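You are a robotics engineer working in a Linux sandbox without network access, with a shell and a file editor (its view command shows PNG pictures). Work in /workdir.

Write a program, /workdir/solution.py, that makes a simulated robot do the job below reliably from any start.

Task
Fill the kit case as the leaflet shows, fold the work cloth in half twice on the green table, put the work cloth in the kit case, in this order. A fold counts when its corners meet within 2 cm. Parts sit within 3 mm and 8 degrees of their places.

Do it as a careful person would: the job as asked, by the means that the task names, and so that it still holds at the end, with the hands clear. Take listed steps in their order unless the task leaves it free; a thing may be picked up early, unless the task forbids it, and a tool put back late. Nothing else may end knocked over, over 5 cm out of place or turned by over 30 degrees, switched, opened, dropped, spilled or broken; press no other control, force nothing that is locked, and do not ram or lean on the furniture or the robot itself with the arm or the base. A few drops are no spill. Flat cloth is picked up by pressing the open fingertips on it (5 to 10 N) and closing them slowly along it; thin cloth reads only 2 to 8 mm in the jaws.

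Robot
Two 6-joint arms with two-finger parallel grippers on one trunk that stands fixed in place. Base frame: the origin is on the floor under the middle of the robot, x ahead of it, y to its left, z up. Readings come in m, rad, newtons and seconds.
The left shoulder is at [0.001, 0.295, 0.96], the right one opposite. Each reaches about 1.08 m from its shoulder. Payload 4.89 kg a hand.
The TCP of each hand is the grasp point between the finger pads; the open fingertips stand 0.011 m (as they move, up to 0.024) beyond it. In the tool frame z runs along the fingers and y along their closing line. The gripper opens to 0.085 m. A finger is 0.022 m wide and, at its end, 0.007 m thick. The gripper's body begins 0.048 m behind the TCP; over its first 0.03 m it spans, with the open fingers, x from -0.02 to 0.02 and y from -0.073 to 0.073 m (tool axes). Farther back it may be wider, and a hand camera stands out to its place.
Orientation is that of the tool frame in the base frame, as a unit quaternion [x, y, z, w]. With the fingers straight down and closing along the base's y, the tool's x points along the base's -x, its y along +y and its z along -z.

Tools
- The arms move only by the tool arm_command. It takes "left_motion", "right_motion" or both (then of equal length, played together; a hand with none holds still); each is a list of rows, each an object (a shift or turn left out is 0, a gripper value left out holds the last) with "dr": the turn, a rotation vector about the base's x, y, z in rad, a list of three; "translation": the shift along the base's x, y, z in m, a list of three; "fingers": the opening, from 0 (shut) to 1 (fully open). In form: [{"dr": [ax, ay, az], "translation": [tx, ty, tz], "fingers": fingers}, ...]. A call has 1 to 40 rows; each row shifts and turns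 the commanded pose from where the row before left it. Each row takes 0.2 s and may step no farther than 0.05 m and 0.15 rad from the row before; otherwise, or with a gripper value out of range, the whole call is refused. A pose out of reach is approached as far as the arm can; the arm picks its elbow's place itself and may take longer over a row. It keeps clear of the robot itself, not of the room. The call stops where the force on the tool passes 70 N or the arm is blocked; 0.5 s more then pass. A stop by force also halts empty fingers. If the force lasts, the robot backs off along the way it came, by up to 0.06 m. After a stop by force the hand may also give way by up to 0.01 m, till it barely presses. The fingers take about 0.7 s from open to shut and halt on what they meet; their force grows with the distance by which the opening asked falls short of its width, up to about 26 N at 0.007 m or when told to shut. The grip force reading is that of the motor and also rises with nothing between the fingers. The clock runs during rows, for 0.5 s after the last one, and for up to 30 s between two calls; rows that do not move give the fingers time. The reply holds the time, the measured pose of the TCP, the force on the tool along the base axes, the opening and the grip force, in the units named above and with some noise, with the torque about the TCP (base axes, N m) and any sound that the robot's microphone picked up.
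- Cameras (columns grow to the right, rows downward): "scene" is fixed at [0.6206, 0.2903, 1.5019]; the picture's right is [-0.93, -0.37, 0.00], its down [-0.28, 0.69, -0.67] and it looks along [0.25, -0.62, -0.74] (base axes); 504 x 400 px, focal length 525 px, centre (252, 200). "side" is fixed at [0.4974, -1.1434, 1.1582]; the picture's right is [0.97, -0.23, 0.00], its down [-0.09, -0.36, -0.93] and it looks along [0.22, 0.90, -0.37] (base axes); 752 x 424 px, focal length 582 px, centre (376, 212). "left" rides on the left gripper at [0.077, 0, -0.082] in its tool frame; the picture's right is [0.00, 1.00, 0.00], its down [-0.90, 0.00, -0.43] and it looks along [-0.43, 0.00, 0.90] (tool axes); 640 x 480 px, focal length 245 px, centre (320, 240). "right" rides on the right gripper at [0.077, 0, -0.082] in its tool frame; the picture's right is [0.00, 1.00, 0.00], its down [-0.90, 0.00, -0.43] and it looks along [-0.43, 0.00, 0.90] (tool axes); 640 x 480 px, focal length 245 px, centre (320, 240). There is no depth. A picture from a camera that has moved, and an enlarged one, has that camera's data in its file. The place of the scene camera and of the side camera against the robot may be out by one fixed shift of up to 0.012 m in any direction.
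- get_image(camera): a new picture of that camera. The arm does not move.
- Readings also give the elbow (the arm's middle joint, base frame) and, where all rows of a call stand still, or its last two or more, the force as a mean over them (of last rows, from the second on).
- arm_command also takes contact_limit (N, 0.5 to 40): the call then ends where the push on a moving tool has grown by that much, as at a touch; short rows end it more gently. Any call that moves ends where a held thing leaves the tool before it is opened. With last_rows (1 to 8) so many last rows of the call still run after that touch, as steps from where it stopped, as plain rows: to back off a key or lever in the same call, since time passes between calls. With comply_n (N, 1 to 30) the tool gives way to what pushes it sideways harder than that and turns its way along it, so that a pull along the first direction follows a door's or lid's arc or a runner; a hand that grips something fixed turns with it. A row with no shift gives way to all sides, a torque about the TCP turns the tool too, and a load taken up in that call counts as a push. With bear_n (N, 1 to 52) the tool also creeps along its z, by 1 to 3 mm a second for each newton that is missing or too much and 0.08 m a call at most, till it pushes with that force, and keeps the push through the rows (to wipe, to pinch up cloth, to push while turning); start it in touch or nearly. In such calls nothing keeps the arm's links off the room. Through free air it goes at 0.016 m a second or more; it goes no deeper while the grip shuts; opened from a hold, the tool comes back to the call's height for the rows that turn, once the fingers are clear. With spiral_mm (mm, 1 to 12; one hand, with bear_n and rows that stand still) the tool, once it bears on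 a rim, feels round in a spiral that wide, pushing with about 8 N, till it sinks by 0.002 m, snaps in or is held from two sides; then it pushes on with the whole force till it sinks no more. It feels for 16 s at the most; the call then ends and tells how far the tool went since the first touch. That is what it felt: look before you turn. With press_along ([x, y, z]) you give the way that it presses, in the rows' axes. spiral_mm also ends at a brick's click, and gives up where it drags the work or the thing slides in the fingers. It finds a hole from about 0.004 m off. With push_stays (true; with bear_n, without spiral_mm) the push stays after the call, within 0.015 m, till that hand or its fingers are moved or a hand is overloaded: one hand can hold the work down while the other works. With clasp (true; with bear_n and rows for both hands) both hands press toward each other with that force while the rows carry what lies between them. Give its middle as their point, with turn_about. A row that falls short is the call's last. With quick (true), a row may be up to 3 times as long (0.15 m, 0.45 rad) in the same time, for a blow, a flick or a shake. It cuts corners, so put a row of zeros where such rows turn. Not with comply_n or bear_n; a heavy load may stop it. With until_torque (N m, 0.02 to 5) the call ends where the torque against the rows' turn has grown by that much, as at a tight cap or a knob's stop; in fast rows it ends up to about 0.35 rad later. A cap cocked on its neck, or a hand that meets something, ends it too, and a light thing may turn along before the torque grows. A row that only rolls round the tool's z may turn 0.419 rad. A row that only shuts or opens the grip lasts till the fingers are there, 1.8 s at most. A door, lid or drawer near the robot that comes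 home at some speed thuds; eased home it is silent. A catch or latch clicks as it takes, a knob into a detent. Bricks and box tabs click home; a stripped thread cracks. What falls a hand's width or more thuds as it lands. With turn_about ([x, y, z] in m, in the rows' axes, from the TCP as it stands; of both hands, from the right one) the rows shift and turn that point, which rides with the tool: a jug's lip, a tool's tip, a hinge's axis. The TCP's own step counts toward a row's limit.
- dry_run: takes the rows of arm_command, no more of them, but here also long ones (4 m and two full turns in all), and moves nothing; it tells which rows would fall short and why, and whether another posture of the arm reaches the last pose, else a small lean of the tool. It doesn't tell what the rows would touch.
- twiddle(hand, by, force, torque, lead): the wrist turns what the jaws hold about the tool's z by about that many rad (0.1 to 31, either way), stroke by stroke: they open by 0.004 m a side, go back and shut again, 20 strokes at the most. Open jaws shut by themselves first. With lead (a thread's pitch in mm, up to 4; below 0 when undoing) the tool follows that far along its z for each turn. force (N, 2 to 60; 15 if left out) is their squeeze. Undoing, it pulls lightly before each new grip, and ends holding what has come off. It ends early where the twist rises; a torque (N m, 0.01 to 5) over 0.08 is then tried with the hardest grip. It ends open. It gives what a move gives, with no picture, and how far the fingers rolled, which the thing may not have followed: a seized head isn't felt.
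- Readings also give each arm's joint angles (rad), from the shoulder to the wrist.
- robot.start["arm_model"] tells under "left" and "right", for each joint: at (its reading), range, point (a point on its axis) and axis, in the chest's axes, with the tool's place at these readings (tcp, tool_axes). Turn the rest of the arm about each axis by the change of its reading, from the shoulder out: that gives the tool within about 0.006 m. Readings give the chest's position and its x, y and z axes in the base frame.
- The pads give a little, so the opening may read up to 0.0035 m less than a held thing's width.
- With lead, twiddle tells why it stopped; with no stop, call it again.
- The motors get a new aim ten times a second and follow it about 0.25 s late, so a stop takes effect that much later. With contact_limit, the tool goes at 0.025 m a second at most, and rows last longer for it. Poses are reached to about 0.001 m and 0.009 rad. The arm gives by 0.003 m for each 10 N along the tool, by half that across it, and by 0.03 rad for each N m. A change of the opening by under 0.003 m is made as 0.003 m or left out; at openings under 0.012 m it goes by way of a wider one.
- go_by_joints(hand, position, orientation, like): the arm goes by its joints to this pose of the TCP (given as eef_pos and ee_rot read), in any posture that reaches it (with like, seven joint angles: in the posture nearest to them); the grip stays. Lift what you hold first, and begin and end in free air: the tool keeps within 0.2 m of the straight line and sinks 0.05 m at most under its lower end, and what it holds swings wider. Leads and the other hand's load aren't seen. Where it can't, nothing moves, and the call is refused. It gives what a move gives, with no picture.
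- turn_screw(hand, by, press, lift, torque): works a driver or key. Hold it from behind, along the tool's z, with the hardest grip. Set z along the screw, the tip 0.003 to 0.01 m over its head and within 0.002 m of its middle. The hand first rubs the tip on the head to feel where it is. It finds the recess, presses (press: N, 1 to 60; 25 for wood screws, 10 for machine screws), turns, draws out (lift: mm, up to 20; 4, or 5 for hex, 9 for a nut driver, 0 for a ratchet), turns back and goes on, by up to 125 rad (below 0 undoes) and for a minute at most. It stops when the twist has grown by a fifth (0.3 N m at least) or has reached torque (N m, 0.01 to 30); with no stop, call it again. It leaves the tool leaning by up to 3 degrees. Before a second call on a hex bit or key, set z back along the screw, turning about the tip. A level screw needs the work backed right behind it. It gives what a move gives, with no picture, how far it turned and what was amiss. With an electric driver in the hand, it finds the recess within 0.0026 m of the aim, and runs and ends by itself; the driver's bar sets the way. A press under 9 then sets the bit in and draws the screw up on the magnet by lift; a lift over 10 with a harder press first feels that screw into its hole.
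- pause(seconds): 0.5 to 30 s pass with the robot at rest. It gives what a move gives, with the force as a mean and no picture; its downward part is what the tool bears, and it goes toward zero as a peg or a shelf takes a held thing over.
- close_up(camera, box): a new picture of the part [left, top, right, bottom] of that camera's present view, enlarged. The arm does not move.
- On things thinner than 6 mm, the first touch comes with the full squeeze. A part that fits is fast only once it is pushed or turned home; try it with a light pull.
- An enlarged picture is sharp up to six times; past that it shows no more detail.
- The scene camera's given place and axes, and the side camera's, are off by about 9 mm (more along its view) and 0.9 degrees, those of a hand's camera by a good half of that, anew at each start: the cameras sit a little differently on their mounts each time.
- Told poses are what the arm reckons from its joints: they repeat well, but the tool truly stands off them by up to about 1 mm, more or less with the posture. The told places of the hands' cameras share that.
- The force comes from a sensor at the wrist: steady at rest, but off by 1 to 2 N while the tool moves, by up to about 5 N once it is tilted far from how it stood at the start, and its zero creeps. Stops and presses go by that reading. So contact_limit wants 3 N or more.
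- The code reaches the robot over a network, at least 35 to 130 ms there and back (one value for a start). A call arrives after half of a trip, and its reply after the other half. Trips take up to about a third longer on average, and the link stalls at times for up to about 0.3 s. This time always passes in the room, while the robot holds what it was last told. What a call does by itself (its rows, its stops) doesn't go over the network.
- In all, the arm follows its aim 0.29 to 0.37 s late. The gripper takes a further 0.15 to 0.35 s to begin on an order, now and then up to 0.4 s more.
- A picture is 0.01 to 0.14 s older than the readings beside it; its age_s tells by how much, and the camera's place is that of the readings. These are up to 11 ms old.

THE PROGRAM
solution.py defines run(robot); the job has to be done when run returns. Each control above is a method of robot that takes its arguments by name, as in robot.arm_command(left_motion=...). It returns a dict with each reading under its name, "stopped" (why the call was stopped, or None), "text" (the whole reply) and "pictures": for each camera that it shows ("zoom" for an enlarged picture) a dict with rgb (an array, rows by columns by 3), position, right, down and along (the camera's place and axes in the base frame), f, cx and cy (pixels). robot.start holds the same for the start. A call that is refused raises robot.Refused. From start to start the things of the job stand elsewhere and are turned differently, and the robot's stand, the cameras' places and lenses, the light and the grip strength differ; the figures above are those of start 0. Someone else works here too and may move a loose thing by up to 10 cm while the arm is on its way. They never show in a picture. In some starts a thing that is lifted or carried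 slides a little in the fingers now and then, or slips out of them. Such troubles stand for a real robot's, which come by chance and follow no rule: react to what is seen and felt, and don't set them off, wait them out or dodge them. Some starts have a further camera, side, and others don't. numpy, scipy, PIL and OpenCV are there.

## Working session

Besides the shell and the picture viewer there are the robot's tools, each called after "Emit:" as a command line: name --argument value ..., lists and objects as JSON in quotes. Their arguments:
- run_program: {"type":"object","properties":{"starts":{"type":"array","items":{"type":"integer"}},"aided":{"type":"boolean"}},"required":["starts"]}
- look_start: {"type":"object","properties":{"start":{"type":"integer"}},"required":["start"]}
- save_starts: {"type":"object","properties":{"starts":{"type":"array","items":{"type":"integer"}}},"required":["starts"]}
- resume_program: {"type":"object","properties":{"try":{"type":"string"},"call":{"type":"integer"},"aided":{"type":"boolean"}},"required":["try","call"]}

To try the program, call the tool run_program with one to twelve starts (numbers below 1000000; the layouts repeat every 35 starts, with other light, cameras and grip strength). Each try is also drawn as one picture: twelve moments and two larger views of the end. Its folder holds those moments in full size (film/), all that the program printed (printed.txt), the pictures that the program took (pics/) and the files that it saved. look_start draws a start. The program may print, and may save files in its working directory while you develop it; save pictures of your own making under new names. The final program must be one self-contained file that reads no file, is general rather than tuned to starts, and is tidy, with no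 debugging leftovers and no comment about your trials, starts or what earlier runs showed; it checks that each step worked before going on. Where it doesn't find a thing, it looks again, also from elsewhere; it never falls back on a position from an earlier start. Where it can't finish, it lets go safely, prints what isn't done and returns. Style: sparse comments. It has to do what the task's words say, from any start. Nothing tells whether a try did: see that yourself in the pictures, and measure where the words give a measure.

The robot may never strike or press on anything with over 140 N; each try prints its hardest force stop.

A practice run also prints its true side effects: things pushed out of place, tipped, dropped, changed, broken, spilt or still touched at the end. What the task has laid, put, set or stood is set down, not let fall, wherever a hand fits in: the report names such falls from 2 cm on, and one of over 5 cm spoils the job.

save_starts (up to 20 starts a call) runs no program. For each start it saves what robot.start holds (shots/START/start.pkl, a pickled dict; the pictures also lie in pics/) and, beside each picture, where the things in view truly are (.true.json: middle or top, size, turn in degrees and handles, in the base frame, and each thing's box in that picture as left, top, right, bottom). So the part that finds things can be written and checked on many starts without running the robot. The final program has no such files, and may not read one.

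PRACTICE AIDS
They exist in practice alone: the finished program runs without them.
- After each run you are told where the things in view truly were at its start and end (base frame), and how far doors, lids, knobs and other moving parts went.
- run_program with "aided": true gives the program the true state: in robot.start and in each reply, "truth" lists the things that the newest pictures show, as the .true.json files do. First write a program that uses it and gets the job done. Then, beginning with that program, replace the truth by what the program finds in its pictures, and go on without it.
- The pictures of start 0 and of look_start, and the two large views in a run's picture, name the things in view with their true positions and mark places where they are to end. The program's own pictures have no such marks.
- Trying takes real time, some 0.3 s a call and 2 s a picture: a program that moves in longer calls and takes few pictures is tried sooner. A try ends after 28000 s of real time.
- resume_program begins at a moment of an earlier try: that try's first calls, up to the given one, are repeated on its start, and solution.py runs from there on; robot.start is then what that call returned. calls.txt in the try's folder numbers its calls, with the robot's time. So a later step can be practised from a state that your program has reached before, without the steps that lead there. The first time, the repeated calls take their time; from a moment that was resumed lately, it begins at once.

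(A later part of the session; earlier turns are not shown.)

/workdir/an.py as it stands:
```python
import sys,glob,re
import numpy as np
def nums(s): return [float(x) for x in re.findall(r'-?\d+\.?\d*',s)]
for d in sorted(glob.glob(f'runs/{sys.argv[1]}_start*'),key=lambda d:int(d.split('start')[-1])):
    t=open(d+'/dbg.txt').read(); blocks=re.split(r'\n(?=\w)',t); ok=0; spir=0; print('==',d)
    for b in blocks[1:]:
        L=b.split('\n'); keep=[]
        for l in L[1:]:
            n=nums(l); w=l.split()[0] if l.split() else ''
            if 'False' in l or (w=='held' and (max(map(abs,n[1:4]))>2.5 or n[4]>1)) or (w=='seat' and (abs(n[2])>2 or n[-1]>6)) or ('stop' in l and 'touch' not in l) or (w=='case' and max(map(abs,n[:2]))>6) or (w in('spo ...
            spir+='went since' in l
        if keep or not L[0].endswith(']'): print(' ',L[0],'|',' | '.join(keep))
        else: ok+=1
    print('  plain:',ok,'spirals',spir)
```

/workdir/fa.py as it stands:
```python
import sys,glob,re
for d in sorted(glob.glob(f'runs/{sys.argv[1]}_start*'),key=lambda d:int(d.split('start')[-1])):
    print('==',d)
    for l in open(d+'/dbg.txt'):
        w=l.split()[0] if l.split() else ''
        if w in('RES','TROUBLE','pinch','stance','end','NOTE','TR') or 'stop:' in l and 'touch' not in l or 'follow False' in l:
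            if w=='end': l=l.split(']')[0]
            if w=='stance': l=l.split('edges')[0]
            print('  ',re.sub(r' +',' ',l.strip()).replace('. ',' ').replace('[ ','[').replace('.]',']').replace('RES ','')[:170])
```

```bash
cd /workdir; python3 fa.py 053; python3 an.py 053
```

```text
== runs/053_start6
   stance [0.663 -0.464] 0 lean 25 0 0.055
   NOTE hands [[2.9, 90.0], [0.7, -104.1]] bias 2.5 0.102
   pinch [227] None [(2.0, 7.5, 5.3), (2.0, 8.7, 1.6)]
   fold1 L [-9 -0] R [1 2] mid [6 2] size [258 125] 324
   NOTE berth 0.2 0 18.4
   pinch scoop [252] 2.4 [-1 -1.8 0.9]
   fold2 [0 -2] max 9.0 mid [5 -64] moved [-1 1] size [124 129] 165
   pinch scoop [269] 4.0 [-0.4 -1.5 3.8]
   end max 12.0 centre [3 0] z 5.0 [1 6 5 3]
== runs/053_start7
   stance [0.665 -0.495] 0 lean 35 0 0.055
   NOTE hands [[4.9, 90.6], [1.1, -104.1]] bias 2.5 0.102
   pinch [229] None [(2.0, 7.7, 5.8), (2.0, 6.8, 1.5)]
   fold1 L [-7 -0] R [0 0] mid [4 2] size [259 124] 326
   NOTE berth 0.2 0 26.3
   pinch scoop [254] 2.3 [1.5 3.4 -1.6]
   fold2 [1 0] max 7.0 mid [5 -63] moved [-2 0] size [123 131] 164
   pinch scoop [271] 4.0 [1.8 4 2.7]
   end max 9.0 centre [2 1] z 5.0 [1 6 5 3]
== runs/053_start20
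   stance [0.621 -0.513] 0 lean 30 0 0.085
   NOTE hands [[2.9, 90.3], [-0.3, -103.8]] bias 2.5 0.102
   pinch [231] None [(2.0, 6.9, 5.6), (2.0, 7.0, 1.5)]
   fold1 L [-8 1] R [1 1] mid [36 2] size [259 114] 294
   NOTE berth 0.2 0 12.4
   pinch scoop [256] 2.4 [-0.3 -1.7 1.2]
   fold2 [-0 -0] max 8.0 mid [5 -66] moved [0 0] size [123 130] 166
   pinch scoop [273] 4.1 [-0.2 -0.7 5 ]
   end max 10.0 centre [1 1] z 5.0 [1 7 5 3]
== runs/053_start30
   stance [0.643 -0.514] 0 lean 35 0 0.065
   NOTE hands [[3.9, 90.8], [-0.5, -104.1]] bias 2.5 0.102
   pinch [245] None [(2.1, 6.7, 8.3), (2.4, 7.0, 1.5)]
   fold1 L [-5 0] R [1 1] mid [21 2] size [259 115] 302
   NOTE berth 0.2 0 18.3
   pinch scoop [270] 3.3 [1.5 1.4 1.7]
   fold2 [-5 -2] max 8.0 mid [7 -65] moved [-0 0] size [123 128] 163
   pinch scoop [294] 4.8 [1.8 2.1 3.6]
   end max 15.0 centre [4 -1] z 9.0 [1 14 12 12]
== runs/053_start6
  glue stick [158] | held 0.25 [-2.6 -2.1 -0 ] tilt 0 w 16.0 | sits True [-1.1 -1 0 ] 0.44 [-0.5 -1 0 ] tilt 0
  first_fold [210] | see [217] [0.681 -0.464] 0.1 size [224 255.5] area 582 False pred [18 -0.2] 0.1
  NOTE hands [[2.9, 90.0], [0.7, -104.1]] bias 2.5 0.102 | see [235] [0.633 -0.467] 88.2 size [258.1 124.9] area 324 False pred [3.5 -2.5] -1.7
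  RES fold1 L [-9. -0.] R [1. 2.] mid [6. 2.] size [258. 125.] 324 | 
  NOTE berth 0.2 0 18.4 | see [249] [0.767 -0.531] 90.1 size [230 128.5] area 292 False pred [-1.2 15 ] 0.1
  RES fold2 [ 0. -2.] max 9.0 mid [  5. -64.] moved [-1.  1.] size [124. 129.] 165 | 
  stow [258] | see [266] [0.782 -0.602] -88.4 size [90 130.4] area 117 False pred [4.2 15 ] 1.6
  plain: 9 spirals 2
== runs/053_start7
  first_fold [212] | see [219] [0.683 -0.497] -0.1 size [224 255.5] area 584 False pred [18 -1.2] -0.1
  NOTE hands [[4.9, 90.6], [1.1, -104.1]] bias 2.5 0.102 | see [237] [0.635 -0.498] 87.9 size [259.2 124.5] area 326 False pred [3.8 -2 ] -1.9
  RES fold1 L [-7. -0.] R [0. 0.] mid [4. 2.] size [259. 124.] 326 | 
  NOTE berth 0.2 0 26.3 | see [251] [0.769 -0.583] 90.5 size [230.5 129 ] area 292 False pred [-1 14.2] 0.5
  RES fold2 [1. 0.] max 7.0 mid [  5. -63.] moved [-2.  0.] size [123. 131.] 164 | 
  stow [260] | see [268] [0.785 -0.655] -90.0 size [86.5 128 ] area 114 False pred [5 14.2] 0.0
  plain: 10 spirals 3
== runs/053_start20
  wax block [112] | seat True [0.2 -0.1 2.1] [0.5 0.2 1.5] calls 4
  first_fold [214] | see [221] [0.659 -0.516] -0.2 size [184 256.5] area 480 False pred [38 -2.8] -0.2
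  NOTE hands [[2.9, 90.3], [-0.3, -103.8]] bias 2.5 0.102 | see [239] [0.624 -0.516] 88.8 size [259.1 113.5] area 294 False pred [6.7 -1.5] -0.6
  RES fold1 L [-8.  1.] R [1. 1.] mid [36.  2.] size [259. 114.] 294 | 
  NOTE berth 0.2 0 12.4 | see [253] [0.764 -0.581] 90.1 size [229 129.5] area 291 False pred [-1.7 14.5] 0.1
  RES fold2 [-0. -0.] max 8.0 mid [  5. -66.] moved [0. 0.] size [123. 130.] 166 | 
  stow [262] | see [270] [0.779 -0.65 ] -88.7 size [89.5 128.9] area 121 False pred [3 16.2] 1.3
  plain: 9 spirals 1
== runs/053_start30
  wax block [116] | confirm False [-88.7 27.6 0 ] tilt 0 share 0.11 | pick False w 37.5
  wax block [124] | spot 0.03 False [-88.7 27.6 0 ] tilt 0 | spot 0.13 True [-0.8 -1 0 ] tilt 0 | held 0.21 [-0.4 -0.2 4.8] tilt 2 w 24.0 | seat True [-0 2.7 5.1] [-2.4 -1.2 5.9] calls 6
  first_fold [228] | see [235] [0.671 -0.514] 0.1 size [204 254.5] area 532 False pred [28 0.3] 0.1
  NOTE hands [[3.9, 90.8], [-0.5, -104.1]] bias 2.5 0.102 | see [253] [0.626 -0.516] 88.9 size [259 115.] area 302 False pred [7.5 -2.5] -1.2
  RES fold1 L [-5.  0.] R [1. 1.] mid [21.  2.] size [259. 115.] 302 | 
  NOTE berth 0.2 0 18.3 | see [267] [0.768 -0.585] 90.4 size [230 127.5] area 291 False pred [0.2 15 ] 0.4
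  RES fold2 [-5. -2.] max 8.0 mid [  7. -65.] moved [-0.  0.] size [123. 128.] 163 | 
  stow [276] | see [284] [0.78 -0.658] -88.0 size [84.1 129.8] area 112 False pred [1.5 13 ] 2.0 | see [291] [0.781 -0.656] -89.0 size [86.5 129.4] area 116 False pred [2.8 14.2] 1.0
  plain: 9 spirals 4
```

```bash
cd /workdir; cat mk.sh; wc -l src/*; cat src/a_core.py src/b_view.py
```

```text
#!/bin/sh
cd /workdir; cat src/[a-w]_*.py src/x_log.py src/x_$1.py > solution.py; python3 -c "import solution"
  159 src/a_core.py
  113 src/b_view.py
  372 src/c_things.py
  107 src/d_cell.py
  227 src/e_kit.py
  269 src/f_fold.py
   11 src/x_cloth.py
   30 src/x_collect.py
   45 src/x_exp.py
   26 src/x_f1.py
    9 src/x_full.py
   10 src/x_kit.py
  106 src/x_log.py
   51 src/x_p1.py
    8 src/x_shape.py
 1543 total
"""Fill the bracelet kit case, fold the work cloth twice and lay it in the case."""
from itertools import product

import cv2
import numpy as np
from scipy import ndimage
from scipy.optimize import least_squares
from scipy.spatial import cKDTree
from scipy.spatial.transform import Rotation

DEG = np.pi / 180
DOWN = Rotation.from_quat([0, 1, 0, 0])
UP = np.array([0.0, 0.0, 1.0])
TIP = 0.024
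JAW = 0.085
CAMERA = np.array([0.077, 0.0, -0.082])
TABLE, TRAY, FLOOR, FOAM, RIM = 0.740, 0.744, 0.746, 0.760, 0.770
SLIDE = np.eye(6)[[0, 1, 5]]
TABLE_COLOUR = np.array([173, 195, 178])
TABLE_GREEN = np.array([-0.117, -0.089, 0.05, 0.045])
TRAY_COLOUR = np.array([0.0, 0.0, 0.05, 0.05])
FOAM_COLOUR = np.array([-0.03, 0.07, 0.08, 0.08])
WOOD_COLOUR = np.array([0.2, -0.37, 0.15, 0.07])
WAX_GLARE = np.array([0.05, -0.52, 0.13, 0.05])
CLOTH_COLOUR = np.array([0.52, -0.43, 0.18, 0.085])


class Trouble(Exception):
    """A step did not work."""


def unit(v):
    return np.asarray(v, float) / np.linalg.norm(v)


def wrap(angle, period=2 * np.pi):
    return (angle + period / 2) % period - period / 2


def turn(angle):
    c, s = np.cos(angle), np.sin(angle)
    return np.array([[c, -s], [s, c]])


def heading(angle):
    return np.array([np.cos(angle), np.sin(angle)])


def about_z(angle):
    return Rotation.from_rotvec(UP * angle)


def yaw_of(rot):
    ahead = rot.apply([1, 0, 0])
    return np.arctan2(ahead[1], ahead[0])


def tip_rise(width):
    """How far the fingertips draw back from their shut place at this opening."""
    return 0.013 * (width / JAW) ** 2


def pose(xy, z, yaw=0.0, roll=0.0, tilt=0.0):
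    """Place of the shut fingertips; tilt is about the closing line, roll is across it."""
    return np.array([xy[0], xy[1], z, yaw, roll, tilt], float)


def attitude(p):
    return Rotation.from_euler("ZXY", [p[3], p[4], -p[5]]) * DOWN


def raised(p, dz):
    return p + [0, 0, dz, 0, 0, 0]


def stretch(hand, p):
    """Distance that upper arm and forearm have to span for this pose."""
    side = 1 if hand == "left" else -1
    z = attitude(p).apply(UP)
    d = p[:3] - 0.266 * z - [0.06, 0.42 * side, 0.96]
    azimuth = np.arctan2(d[1], d[0]) + side * np.arcsin(0.134 / np.hypot(d[0], d[1]))
    normal = np.array([-np.sin(azimuth), np.cos(azimuth), 0])
    d = d - 0.1 * unit(np.cross(z, normal))
    return np.linalg.norm(d - normal * (d @ normal))


class Arms:
    """Moves both arms through poses and keeps the newest readings."""

    def __init__(self, robot):
        self.robot = robot
        self.state = robot.start

    def frame(self, hand="right"):
        return np.array(self.state[hand + "_eef_pos"]), Rotation.from_quat(self.state[hand + "_ee_rot"])

    def at(self, hand="right"):
        tcp, rot = self.frame(hand)
        yaw, roll, pitch = (rot * DOWN.inv()).as_euler("ZXY")
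        return np.array([*(tcp + rot.apply(UP * TIP)), yaw, roll, -pitch])

    def width(self, hand="right"):
        return self.state[hand + "_width"]

    def force(self, hand="right"):
        return np.array(self.state[hand + "_contact_force"])

    def play(self, rows, **options):
        """Sends rows for one or both hands; returns why the motion was stopped, if it was."""
        for i in range(0, len(next(iter(rows.values()))), 40):
            motion = {hand + "_motion": r[i:i + 40] for hand, r in rows.items()}
            self.state = self.robot.arm_command(**motion, **options)
            if self.state["stopped"]:
                return self.state["stopped"]
        return None

    def plan(self, paths, step=0.04, swing=0.12):
        now = {hand: self.at(hand) for hand in paths}
        rows = {hand: [] for hand in paths}
        for goals in zip(*paths.values()):
            spans = [goal - now[hand] for hand, goal in zip(paths, goals)]
            count = int(np.ceil(max(max(np.linalg.norm(s[:3]) / step, np.abs(s[3:]).sum() / swing) for s in spans)))
            count = max(count, 1)
            for hand, goal in zip(paths, goals):
                way = np.linspace(now[hand], goal, count + 1)
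                rots = [attitude(p) for p in way]
                tcps = [p[:3] - r.apply(UP * TIP) for p, r in zip(way, rots)]
                rows[hand] += [{"translation": (tcps[i + 1] - tcps[i]).tolist(),
                                "dr": (rots[i + 1] * rots[i].inv()).as_rotvec().tolist()} for i in range(count)]
                now[hand] = goal
        return rows

    def move(self, right=None, left=None, step=0.04, swing=0.12, jaws=None, slack=0.012, **options):
        """Goes through the poses; unless a stop ends the move, the hands have to arrive."""
        paths = {hand: np.atleast_2d(p) for hand, p in (("right", right), ("left", left)) if p is not None}
        rows = self.plan(paths, step, swing)
        if jaws is not None:
            for r in rows.values():
                r[0]["fingers"] = min(1.0, jaws / JAW)
        stop = self.play(rows, **options)
        if stop:
            return stop
        for hand, path in paths.items():
            if self.miss(hand, path[-1]) > slack:
                self.play(self.plan({hand: path[-1:]}, step, swing), **options)
            if self.miss(hand, path[-1]) > slack:
                raise Trouble(f"the {hand} arm did not reach {np.round(path[-1][:3], 3)}")
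        return None

    def miss(self, hand, goal):
        error = self.at(hand) - goal
        return max(np.linalg.norm(error[:3]), 0.15 * np.abs(error[3:]).max())

    def rest(self, rows=2):
        return self.play({"right": [{"translation": [0, 0, 0]}] * rows})

    def grip(self, widths, hands=("right",), **options):
        rows = [{"fingers": float(np.clip(w / JAW, 0, 1))} for w in widths]
        return self.play({hand: rows for hand in hands}, **options)


def chroma(rgb):
    logs = np.log(rgb + np.float32(4))
    return logs[..., [0, 2]] - logs[..., [1]]


def likeness(rgb, colour):
    """1 at the colour (two log ratios, then the leeway in saturation and in hue), falling to 0."""
    off = (chroma(rgb) - np.float32(colour[:2])) @ np.float32(turn(np.arctan2(colour[1], colour[0])) / colour[2:])
    return np.exp(-np.sum(off ** 2, axis=-1) ** 2 / 8)


def level(xy, z):
    xy = np.asarray(xy, float)
    return np.concatenate([xy, np.broadcast_to(z, xy.shape[:-1])[..., None]], axis=-1)


class View:
    """A hand-camera picture with its geometry; mount is the camera's error on its bracket."""

    def __init__(self, picture, mount, gain=1.0):
        self.rgb = np.minimum(picture["rgb"] * np.float32(gain), np.float32(255 * np.min(gain)))
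        self.f = picture["f"]
        self.centre = np.array([picture["cx"], picture["cy"]]) - 0.5
        self.told_eye = np.array(picture["position"], float)
        self.told_axes = Rotation.from_matrix([picture["right"], picture["down"], picture["along"]])
        self.hidden = np.zeros(self.rgb.shape[:2], np.uint8)
        self.remount(mount)

    def remount(self, mount):
        self.eye = self.told_eye + self.told_axes.inv().apply(mount[:3])
        self.axes = (Rotation.from_rotvec(mount[3:6]) * self.told_axes).as_matrix()

    def project(self, points):
        d = (np.asarray(points) - self.eye) @ self.axes.T
        return self.centre + self.f * d[..., :2] / np.maximum(d[..., 2:], 1e-3)

    def locate(self, pixels, z):
        flat = (np.asarray(pixels, float) - self.centre) / self.f
        rays = flat @ self.axes[:2] + self.axes[2]
        return self.eye + rays * ((z - self.eye[2]) / np.minimum(rays[..., 2:], -1e-3))

    def scale(self, point):
        """Pixels to the metre at that point."""
        return self.f / max((point - self.eye) @ self.axes[2], 0.02)

    def cover(self, solids, margin=0.001):
        """Mask of the pixels that these convex solids take up."""
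        mask = np.zeros(self.rgb.shape[:2], np.uint8)
        for solid in solids:
            hull = cv2.convexHull(np.clip(self.project(solid), -1e4, 1e4).astype(np.int32))
            cv2.fillConvexPoly(mask, hull, 1)
            cv2.polylines(mask, [hull], True, 1, max(1, int(2 * margin * self.scale(solid.mean(axis=0)))))
        return mask

    def clear(self, pixels, mask=None):
        mask = self.hidden if mask is None else mask
        u, v = np.moveaxis(np.clip(pixels, 0, np.array(mask.shape[::-1]) - 1).astype(int), -1, 0)
        return self.inside(pixels) & (mask[v, u] == 0)

    def inside(self, pixels, margin=2):
        return np.all((pixels >= margin) & (pixels <= np.array(self.rgb.shape[1::-1]) - 1 - margin), axis=-1)

    def sample(self, pixels, layer=None):
        layer = self.rgb if layer is None else layer
        grid = np.asarray(pixels, np.float32)
        return cv2.remap(layer, grid[..., 0], grid[..., 1], cv2.INTER_LINEAR, borderMode=cv2.BORDER_REPLICATE)

    def plan(self, corner, shape, cell, z, yaw=0.0):
        """The picture laid flat at height z; rows run along x, columns along y."""
        xy = np.moveaxis(np.indices(shape), 0, -1) * cell @ turn(yaw).T + corner
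        pixels = self.project(level(xy, z))
        return self.sample(pixels), self.clear(pixels)

    def edges(self, layer, points, tangents, reach):
        """Finds the edge across a contour: a fall to its right in a plain layer, any step in a coloured one."""
        at = self.project(points)
        along = self.project(points + 1e-4 * tangents) - at
        normal = along[:, ::-1] * [-1, 1] / (np.linalg.norm(along, axis=1, keepdims=True) + 1e-12)
        steps = np.arange(-reach - 2, reach + 2.1, 0.5)
        profile = self.sample(at[:, None] + steps[:, None] * normal[:, None], layer)
        fall = -2 * ndimage.gaussian_filter1d(profile, 2, axis=1, order=1, mode="nearest")
        if fall.ndim == 3:
            fall = np.linalg.norm(fall, axis=2)
        peaks = (fall >= np.roll(fall, 1, 1)) & (fall >= np.roll(fall, -1, 1))
        worth = np.sqrt(np.maximum(fall, 0)) * peaks / (1 + (steps / reach) ** 2)
        k, i = np.arange(len(at)), 4 + worth[:, 4:-4].argmax(axis=1)
        before, peak, after = fall[k, i - 1], fall[k, i], fall[k, i + 1]
        found = peaks[k, i] & self.inside(at, reach + 2) & self.clear(at)
        offset = steps[i] + 0.25 * (after - before) / np.maximum(2 * peak - before - after, 1e-6)
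        return at + np.where(found, offset, 0)[:, None] * normal, normal, np.where(found, peak, 0)

    def silhouette(self, points, count=72):
        """Points spread round the outline of a convex solid, with their tangents."""
        pixels = self.project(points)
        ring = cv2.convexHull(pixels.astype(np.float32), returnPoints=False).ravel()
        following = np.roll(ring, -1)
        ends = np.r_[0, np.cumsum(np.linalg.norm(pixels[following] - pixels[ring], axis=1))]
        spot = np.interp((np.arange(count) + 0.5) / count * ends[-1], ends, np.arange(len(ends)))
        k = spot.astype(int)
        sides = points[following[k]] - points[ring[k]]
        return points[ring[k]] + (spot - k)[:, None] * sides, sides / np.linalg.norm(sides, axis=1, keepdims=True)


def balance(view):
    """Gains that give the green table, the commonest colour in front of the robot, its own colour."""
    flat, seen = view.plan([0.63, -0.55], (60, 160), 0.005, TABLE)
    pixels = flat[seen & (flat[..., 1] > 70)]
    ratios = chroma(pixels)
    counts, a, b = np.histogram2d(*ratios.T, bins=60, range=[(-0.45, 0.15), (-0.4, 0.2)])
    i, j = np.unravel_index(ndimage.gaussian_filter(counts, 2).argmax(), counts.shape)
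    return TABLE_COLOUR / np.median(pixels[np.linalg.norm(ratios - [a[i], b[j]], axis=1) < 0.04], axis=0)
```

```bash
cd /workdir; cat src/c_things.py
```

```text
def circle(radius, count=36):
    angles = np.linspace(0, 2 * np.pi, count, endpoint=False)
    out = heading(angles).T
    return radius * out, out @ turn(np.pi / 2).T


def rectangle(half, count=10):
    """Points along the four sides, anticlockwise and clear of the corners, with their tangents."""
    side = np.c_[np.ones(count), np.linspace(-0.85, 0.85, count)]
    turns = [turn(k * np.pi / 2).T for k in range(4)]
    return np.vstack([side @ t for t in turns]) * half, np.repeat([t[1] for t in turns], count, axis=0)


class Part:
    """A part of the kit: its shape, the coloured ring or disc near its top, its pocket and where it is."""

    def __init__(self, name, size, bevel, colour, mark, pocket):
        self.name, self.colour, self.mark = name, np.array(colour), np.array(mark) / 1000
        self.half, self.height = np.array(size[:2]) / 2000, size[2] / 1000
        self.round = size[0] == size[1]
        self.pocket, self.hole = np.array(pocket) / 1000, self.half + (0.0006 if self.round else 0.0012)
        rim = circle(1)[0] if self.round else np.array([[1, 1], [1, -1], [-1, 1], [-1, -1]])
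        b = bevel / 1000
        self.solid = np.vstack([level(rim * (self.half - inset), z)
                                for inset, z in ((b, 0), (0, b), (0, self.height - b), (b, self.height))])
        self.pos, self.rot = None, Rotation.identity()
        self.seated = False

    def upright(self):
        return self.rot.apply(UP)[2] > 0.9

    def body(self):
        return self.pos + self.rot.apply(self.solid)

    def middle(self):
        return self.pos + self.rot.apply(UP * self.height / 2)

    def pocket_rim(self):
        points, tangents = circle(self.hole[0]) if self.round else rectangle(self.hole)
        return points + self.pocket, tangents

    def in_pocket(self, xy):
        d = np.abs(xy - self.pocket)
        return self.hole[0] - np.hypot(*d.T) if self.round else (self.hole - d).min(axis=-1)


def kit():
    """The parts in the leaflet's order, with their pockets in the case's frame (mm)."""
    return [
        Part("mint spool", (28.8, 28.8, 44), 0.5, (-0.145, -0.005, 0.055, 0.04), (9, 13.4, 37.6), (-62, -26)),
        Part("rose spool", (28.8, 28.8, 44), 0.5, (0.36, 0.17, 0.14, 0.06), (9, 13.4, 37.6), (-62, 26)),
        Part("blue bead tube", (21.8, 21.8, 56), 0.6, (-0.52, 0.63, 0.28, 0.15), (0, 10.5, 56), (-62, -72)),
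        Part("amber bead tube", (21.8, 21.8, 56), 0.6, (0.5, -1.0, 0.22, 0.1), (0, 10.5, 56), (-62, 72)),
        Part("wax block", (23.6, 39.6, 32), 1.5, (0.18, -0.82, 0.22, 0.06), (0, 11.5, 32), (-123, -67)),
        Part("clasp tin", (42, 42, 30), 1.3, (0.0, 0.02, 0.06, 0.05), (0, 20.7, 29.5), (-123, 68)),
        Part("glue stick", (15.6, 15.6, 62), 1.0, (1.08, -0.13, 0.28, 0.12), (0, 7, 62), (-123, -18)),
        Part("needle case", (15.8, 15.8, 52), 2.0, (0.52, -0.27, 0.13, 0.06), (0, 7.5, 51), (-123, 18)),
    ]


class Frame:
    """A place and a turn on the table."""

    def __init__(self, xy, yaw):
        self.xy, self.yaw = np.array(xy), yaw

    def world(self, local):
        return np.asarray(local) @ turn(self.yaw).T + self.xy

    def local(self, xy):
        return (np.asarray(xy)[..., :2] - self.xy) @ turn(self.yaw)


class Case(Frame):
    """The kit case; its x runs from the foam to the cloth bay."""

    HALF = np.array([0.16, 0.10])
    FOAM_MIDDLE, FOAM_HALF = np.array([-0.0935, 0.0]), np.array([0.062, 0.0957])
    BAY, BAY_HALF = np.array([0.064, 0.0]), np.array([0.089, 0.095])

    def borders(self, view, parts, wood_only):
        """The visible borders of the wood in the case's frame, with the wood on their left."""
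        inner, along = rectangle(self.FOAM_HALF, 16)
        outer = rectangle(self.HALF - 0.0007, 16)[0]
        within = np.sum((self.local(view.eye) - outer) * (along @ turn(np.pi / 2).T), axis=1) > 0
        points = [level(inner + self.FOAM_MIDDLE, np.where(along[:, 1] > 0.5, FOAM, RIM)),
                  level(outer, np.where(within, RIM, TABLE + 0.002))]
        tangents = [-along, along]
        for part in parts:
            rim, along = part.pocket_rim()
            for z, other in ((FOAM, FLOOR), (FLOOR, FOAM)) * (not part.seated):
                depth = part.in_pocket(self.local(view.locate(view.project(level(self.world(rim), z)), other)))
                seen = (depth > 0) | (depth < -0.0022) & (z == FOAM and not wood_only)
                points.append(level(rim[seen], z))
                tangents.append(along[seen])
        return np.vstack(points), np.vstack(tangents)

    def measure(self, view, parts, reach):
        rough = reach > 0.0015
        points, tangents = self.borders(view, parts, rough)
        layer = (view.rgb[..., 0] - 0.7 * view.rgb[..., 2]) / 100 if rough else np.log(view.rgb + 20)
        pixels = max(2.0, reach * view.scale(level(self.world(self.FOAM_MIDDLE), FOAM)))
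        found, normal, strength = view.edges(layer, level(self.world(points[:, :2]), points[:, 2]),
                                             level(tangents @ turn(self.yaw).T, 0), pixels)
        good = (strength > 0.02) & view.clear(found, view.cover([p.body() for p in parts if p.pos is not None], 0.0015))
        return points[good], found[good], normal[good]

    def misfit(self, view, points, found, normal):
        wall = np.any(np.abs(points[:, :2] - self.FOAM_MIDDLE) > self.FOAM_HALF - 0.001, axis=1)
        off = view.project(level(self.world(points[:, :2]), points[:, 2])) - found
        return np.sum(off * normal, axis=1) * np.where(wall, 0.4, 1)

    def refine(self, view, parts, reaches=(0.005, 0.002, 0.0012, 0.0008)):
        """Fits the case to one view; returns the number of edge points that agree."""
        scale = view.scale(level(self.world(self.FOAM_MIDDLE), FOAM))
        for reach in reaches:
            edges, start = self.measure(view, parts, reach), np.array([*self.xy, self.yaw])
            if len(edges[0]) < 12:
                return 0
            fit = least_squares(lambda q: np.r_[Case(q[:2], q[2]).misfit(view, *edges), (q - start) * [100, 100, 30]],
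                                start, loss="cauchy", f_scale=max(0.4, reach * scale / 5), x_scale=1e-3)
            self.xy, self.yaw = fit.x[:2], fit.x[2]
        return int(np.sum(np.abs(fit.fun[:-3]) < max(0.8, 0.0004 * scale)))


def find_case(view, near, span):
    """Matches the pattern of dark foam and wood over places and turns."""
    cell, size = 0.002, 181
    count = int(2 * span / cell) + size
    corner = np.asarray(near) - count // 2 * cell
    flat, seen = view.plan(corner, (count, count), cell, FOAM)
    foam = likeness(flat, FOAM_COLOUR) * (flat[..., 1] < 110) * (flat[..., 1] > 35)
    layer = ((foam - likeness(flat, WOOD_COLOUR)) * seen).astype(np.float32)
    grid = (np.moveaxis(np.indices((size, size)), 0, -1) - size // 2) * cell
    best = (0.0, None)
    for yaw in np.arange(-45, 46, 2.5) * DEG:
        local = grid @ turn(yaw)
        pattern = np.all(np.abs(local) < Case.HALF, axis=-1) * np.where(local[..., 0] > 0, -0.3, -1.0)
        pattern[np.all(np.abs(local - Case.FOAM_MIDDLE) < Case.FOAM_HALF, axis=-1)] = 1
        score = cv2.matchTemplate(layer, (pattern / np.abs(pattern).sum()).astype(np.float32), cv2.TM_CCORR)
        if score.max() > best[0]:
            peak = np.array(np.unravel_index(score.argmax(), score.shape))
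            best = (score.max(), Case(corner + (peak + size // 2) * cell, yaw))
    return best[1] if best[0] > 0.2 else None


def pocket_floors(view, case, parts):
    """Pairs the patches of wood that show through the foam with the nearest pockets."""
    ratios = chroma(cv2.GaussianBlur(view.rgb, (0, 0), 1.5))
    _, _, stats, pixels = cv2.connectedComponentsWithStats(np.uint8(ratios[..., 0] - ratios[..., 1] > 0.25))
    sizes = np.sqrt(stats[:, cv2.CC_STAT_AREA]) / view.scale(level(case.world(Case.FOAM_MIDDLE), FOAM))
    pixels = pixels[(sizes > 0.005) & (sizes < 0.05)]
    pockets = level([part.pocket for part in parts], (FOAM + FLOOR) / 2)
    gaps, nearest = cKDTree(pockets[:, :2]).query(case.local(view.locate(pixels, pockets[0, 2])))
    return pockets[nearest[gaps < 0.016]], pixels[gaps < 0.016]


def fit_mount(views, case, parts):
    """Finds the camera's error on its bracket from views of the empty pockets, and with it the case."""
    def placed(q):
        for view in views:
            view.remount(q[:6])
        return Case(q[6:8], q[8])

    def by_floors(q):
        case = placed(q)
        return np.concatenate([(view.project(level(case.world(points[:, :2]), points[:, 2])) - pixels).ravel()
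                               for view, (points, pixels) in zip(views, floors)] + [100 * q[:6]])

    def by_edges(q):
        case = placed(q)
        return np.concatenate([case.misfit(view, *found) for view, found in zip(views, edges)] + [15 * q[:6]])

    q = np.r_[np.zeros(6), case.xy, case.yaw]
    cases = [find_case(view, case.xy, 0.04) or case for view in views]
    for _ in range(3):
        floors = [pocket_floors(view, c, parts) for view, c in zip(views, cases)]
        q = least_squares(by_floors, q, loss="cauchy", f_scale=4, x_scale=1e-3).x
        cases = [placed(q)] * len(views)
    for reach in (0.002, 0.0012, 0.0008):
        case = placed(q)
        edges = [case.measure(view, parts, reach) for view in views]
        q = least_squares(by_edges, q, loss="cauchy", f_scale=400 * reach, x_scale=1e-3).x
    case = placed(q)
    agreeing = [np.sum(np.abs(case.misfit(view, *found)) < 1) for view, found in zip(views, edges)]
    return (q[:6], case) if min(agreeing) > 150 else None


def contour(view, part, pos, rot):
    """The part's outline in this view, and the ring of a spool's thread, in the part's own frame."""
    points, tangents = view.silhouette(pos + rot.apply(part.solid))
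    points, tangents = rot.inv().apply(points - pos), rot.inv().apply(tangents)
    if part.mark[0] > 0 and unit(view.eye - pos) @ rot.apply(UP) > 0.6:
        ring, along = circle(part.mark[1], 28)
        points, tangents = np.vstack([points, level(ring, part.mark[2])]), np.vstack([tangents, level(along, 0)])
    return points, tangents


def fit_part(view, part, pos, rot, moves, reaches=(0.002, 0.001, 0.0006)):
    """Fits the outline by the given moves (shift, turn about the middle); returns the share that agrees too."""
    logs, scale, hub = np.log(view.rgb + 20), view.scale(pos), UP * part.height / 2

    def moved(q):
        new = Rotation.from_rotvec(q @ moves[:, 3:]) * rot
        return pos + q @ moves[:, :3] + rot.apply(hub) - new.apply(hub), new

    for reach in reaches:
        points, tangents = contour(view, part, pos, rot)
        found, normal, strength = view.edges(logs, pos + rot.apply(points), rot.apply(tangents), max(2, reach * scale))
        good = strength > 0.012

        def misfit(q):
            p, r = moved(q)
            return np.r_[np.sum((view.project(p + r.apply(points)) - found) * normal, axis=1)[good], q]

        fit = least_squares(misfit, np.zeros(len(moves)), loss="cauchy", f_scale=max(0.4, reach * scale / 4),
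                            x_scale=1e-3)
        pos, rot = moved(fit.x)
    return pos, rot, np.sum(np.abs(fit.fun[:good.sum()]) < max(0.7, 0.0003 * scale)) / len(points)


def grain(rgb, blur):
    """Direction of the edges as (cos, sin) of the doubled angle, near unit length wherever there is one."""
    logs = cv2.GaussianBlur(np.log(rgb + 20), (0, 0), blur)
    gx, gy = (cv2.Sobel(logs, cv2.CV_32F, *order) * blur / 8 for order in ((1, 0), (0, 1)))
    xx, yy, xy = (gx * gx).sum(axis=2), (gy * gy).sum(axis=2), (gx * gy).sum(axis=2)
    return np.dstack([xx - yy, 2 * xy]) / (xx + yy + 0.02 ** 2)[..., None]


def support(view, field, points, tangents):
    """How well the picture's edges run along each of several contours."""
    at = view.project(points)
    along = view.project(points + 1e-4 * tangents) - at
    double = 2 * np.arctan2(along[..., 1], along[..., 0])
    seen = view.sample(at, field)
    return -np.mean((seen[..., 0] * np.cos(double) + seen[..., 1] * np.sin(double)) * view.clear(at), axis=-1)


def mark_share(view, part, pos, rot):
    """How much the part's top looks as it should; the grey tin is known by the lettering on its lid."""
    radii = np.linspace(part.mark[0] + 0.001, part.mark[1] - 0.0015, 8)
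    pixels = view.project(pos + level([circle(r, 32)[0] for r in radii], part.mark[2]) @ rot.as_matrix().T)
    rgb = view.sample(pixels)
    share = np.mean(likeness(rgb, part.colour) * view.inside(pixels) * (rgb.max(axis=-1) > 35))
    if part.colour[0] == 0:
        ink, paper = np.percentile(rgb[:3, :, 1], [8, 85])
        share *= np.clip((1 - ink / (paper + 1) - 0.1) / 0.15, 0, 1) * (np.percentile(rgb[5:, :, 1], 10) > 0.4 * paper)
    return float(share)


def ground(view, part, pos):
    """Height of what the part rests on, told by the colour beside its foot."""
    ring = circle(part.half.max() + 0.002)[0]
    ring = ring[ring @ unit((view.eye - pos)[:2]) > 0]
    rgb = view.sample(view.project(pos + level(ring, 0))[None])[0]
    shares = {TRAY: likeness(rgb, TRAY_COLOUR), TABLE: likeness(rgb, TABLE_GREEN),
              FLOOR: likeness(rgb, WOOD_COLOUR), TABLE + 0.002: likeness(rgb, CLOTH_COLOUR)}
    return max(shares, key=lambda z: shares[z].mean())


def find_round(view, part, near, span):
    """Looks for a round part standing within span of near; returns score, place and turn."""
    cell, (inner, outer, height) = 0.001, part.mark
    count, corner = int(2 * span / cell) + 51, np.asarray(near[:2]) - span - 25 * cell
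    flat, seen = view.plan(corner, (count, count), cell, TRAY + height)
    down, across = (np.indices((51, 51)) - 25) * cell
    radius, double = np.hypot(down, across), 2 * np.arctan2(down, across)
    disc, ring = (radius >= inner) & (radius < outer - 0.0005), np.abs(radius - outer) < 0.0008
    field = grain(flat, 0.9) * seen[..., None]
    edge = sum(cv2.filter2D(field[..., i], -1, ring * f(double) / ring.sum()) for i, f in enumerate((np.cos, np.sin)))
    score = cv2.filter2D(likeness(flat, part.colour) * seen, -1, disc / disc.sum()) * (0.1 + np.maximum(edge, 0))
    score = np.pad(score[25:-25, 25:-25], 25)
    peaks = np.argwhere((score == ndimage.maximum_filter(score, 15)) & (score > max(0.04, 0.4 * score.max())))
    best, rot = (0.0, None, None), about_z(yaw_of(part.rot))
    shifts = level(np.mgrid[-5:6, -5:6].reshape(2, -1).T * 0.001, 0)
    for peak in sorted(peaks, key=lambda p: -score[tuple(p)])[:4]:
        pos = level(corner + peak * cell, TRAY)
        field = grain(view.rgb, max(0.8, 0.0006 * view.scale(pos)))
        points, tangents = contour(view, part, pos, rot)
        pos = pos + shifts[support(view, field, pos + rot.apply(points) + shifts[:, None], rot.apply(tangents)).argmax()]
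        pos = view.locate(view.project(pos + UP * part.height / 2), ground(view, part, pos) + part.height / 2)
        pos, _, share = fit_part(view, part, pos - UP * part.height / 2, rot, SLIDE[:2])
        best = max(best, (share * mark_share(view, part, pos, rot), pos, rot), key=lambda t: t[0])
    return best


def find_block(view, part, near, span):
    """Fits the block's outline to each patch of its colour; returns score, place and turn."""
    yellow = cv2.GaussianBlur(np.maximum(likeness(view.rgb, part.colour), likeness(view.rgb, WAX_GLARE)), (0, 0), 1.5)
    patches, count = ndimage.label(yellow > 0.45)
    ways, best = circle(1, 24)[0], (0.0, None, None)
    for k in np.argsort(-np.bincount(patches.ravel())[1:])[:min(count, 3)]:
        pixels = np.argwhere(patches == k + 1)[:, ::-1]
        pos = view.locate(pixels.mean(axis=0), TRAY + part.height / 2) - UP * part.height / 2
        if np.abs(pos[:2] - near[:2]).max() > span + 0.01 or len(pixels) < (0.018 * view.scale(pos)) ** 2:
            continue
        z, extent = ground(view, part, pos), (pixels @ ways.T).max(axis=0)

        def misfit(q):
            return (view.project(level(q[:2], z) + about_z(q[2]).apply(part.solid)) @ ways.T).max(axis=0) - extent

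        q = min((least_squares(misfit, [*pos[:2], yaw], loss="soft_l1", x_scale=[1, 1, 50]) for yaw in (0, 1, 2)),
                key=lambda fit: fit.cost).x
        pos, rot, share = fit_part(view, part, level(q[:2], z), about_z(q[2]), SLIDE, (0.0012, 0.0006))
        filled = yellow[view.cover([pos + rot.apply(part.solid)], 0) > 0].mean()
        best = max(best, (share * filled, pos, rot), key=lambda t: t[0])
    return best


def find_standing(view, part, near, span):
    return (find_round if part.round else find_block)(view, part, near, span)


def table_edges(view, case):
    """The x of the table's near edge and the y of its right edge."""
    cell, corner = 0.002, np.array([0.4, case.xy[1] - 0.7])
    flat, seen = view.plan(corner, (300, 400), cell, TABLE)
    top = cv2.GaussianBlur(likeness(flat, TABLE_GREEN) + likeness(flat, CLOTH_COLOUR), (0, 0), 1) > 0.5
    top = ndimage.binary_opening(top & seen, iterations=3)
    if top.sum() * cell ** 2 < 0.05:
        return None
    first = [np.percentile(top.argmax(axis=k)[top.any(axis=k)], 25) for k in (0, 1)]
    return corner + np.array(first) * cell + 0.002


class Cloth(Frame):
    """The cloth's outline seen from above; the next fold runs along its y, and the last one lies at +y."""

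    CORNERS = np.array([[-1, -1], [1, -1], [1, 1], [-1, 1]])

    def __init__(self, points, sure, yaw):
        angle = cv2.minAreaRect(points.astype(np.float32))[2] * DEG
        ways = self.CORNERS @ turn(yaw + wrap(angle - yaw, np.pi / 2)).T
        corners = points[(points @ ways.T).argmax(axis=0)]
        along = self.CORNERS[:, 0] @ corners
        super().__init__(corners.mean(axis=0), np.arctan2(along[1], along[0]))
        self.outline, self.corners = self.local(points), self.local(corners)
        self.size = (self.CORNERS * self.corners).sum(axis=0) / 2
        self.area = cv2.contourArea(points.astype(np.float32))
        self.sure, self.whole = sure, sure.all()

    def halfway(self, y):
        """The point midway between the two edges, which are wavy, at this y."""
        x = self.outline[np.abs(self.outline[:, 1] - y) < 0.012, 0]
        return np.array([(x[x > 0].mean() + x[x < 0].mean()) / 2, y])

    def follow(self, seen):
        """Moves this outline onto what is seen of the cloth now; says whether the two agree."""
        tree, points = cKDTree(self.outline), seen.world(seen.outline[seen.sure][::4])
        starts = [[*self.xy, self.yaw], [*seen.world([(seen.size[0] - self.size[0]) / 2, 0]), seen.yaw]]
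        fit = min((least_squares(lambda q: tree.query(Frame(q[:2], q[2]).local(points))[0], start, loss="soft_l1",
                                 f_scale=0.002, x_scale=[1, 1, 8], diff_step=2e-4, max_nfev=40) for start in starts),
                  key=lambda f: f.cost)
        self.xy, self.yaw = fit.x[:2], fit.x[2]
        return np.percentile(fit.fun, 90) < 0.006


def find_cloth(view, near, span, yaw, edges, z):
    cell = 0.001
    count, corner = int(2 * span / cell), np.asarray(near) - span
    flat, seen = view.plan(corner, (count, count), cell, z)
    seen &= np.all(np.moveaxis(np.indices(seen.shape), 0, -1) * cell + corner > edges, axis=-1)
    orange = (cv2.GaussianBlur(likeness(flat, CLOTH_COLOUR), (0, 0), 1) > 0.4) & seen
    orange = cv2.morphologyEx(orange.astype(np.uint8), cv2.MORPH_CLOSE, np.ones((5, 5)))
    rings = cv2.findContours(orange, cv2.RETR_EXTERNAL, cv2.CHAIN_APPROX_NONE)[0]
    ring = max(rings, key=cv2.contourArea, default=None)
    if ring is None or cv2.contourArea(ring) * cell ** 2 < 0.004:
        return None
    ring = ring[:, 0, ::-1]
    return Cloth(corner + ring * cell, ndimage.binary_erosion(seen, iterations=3)[tuple(ring.T)], yaw)
```

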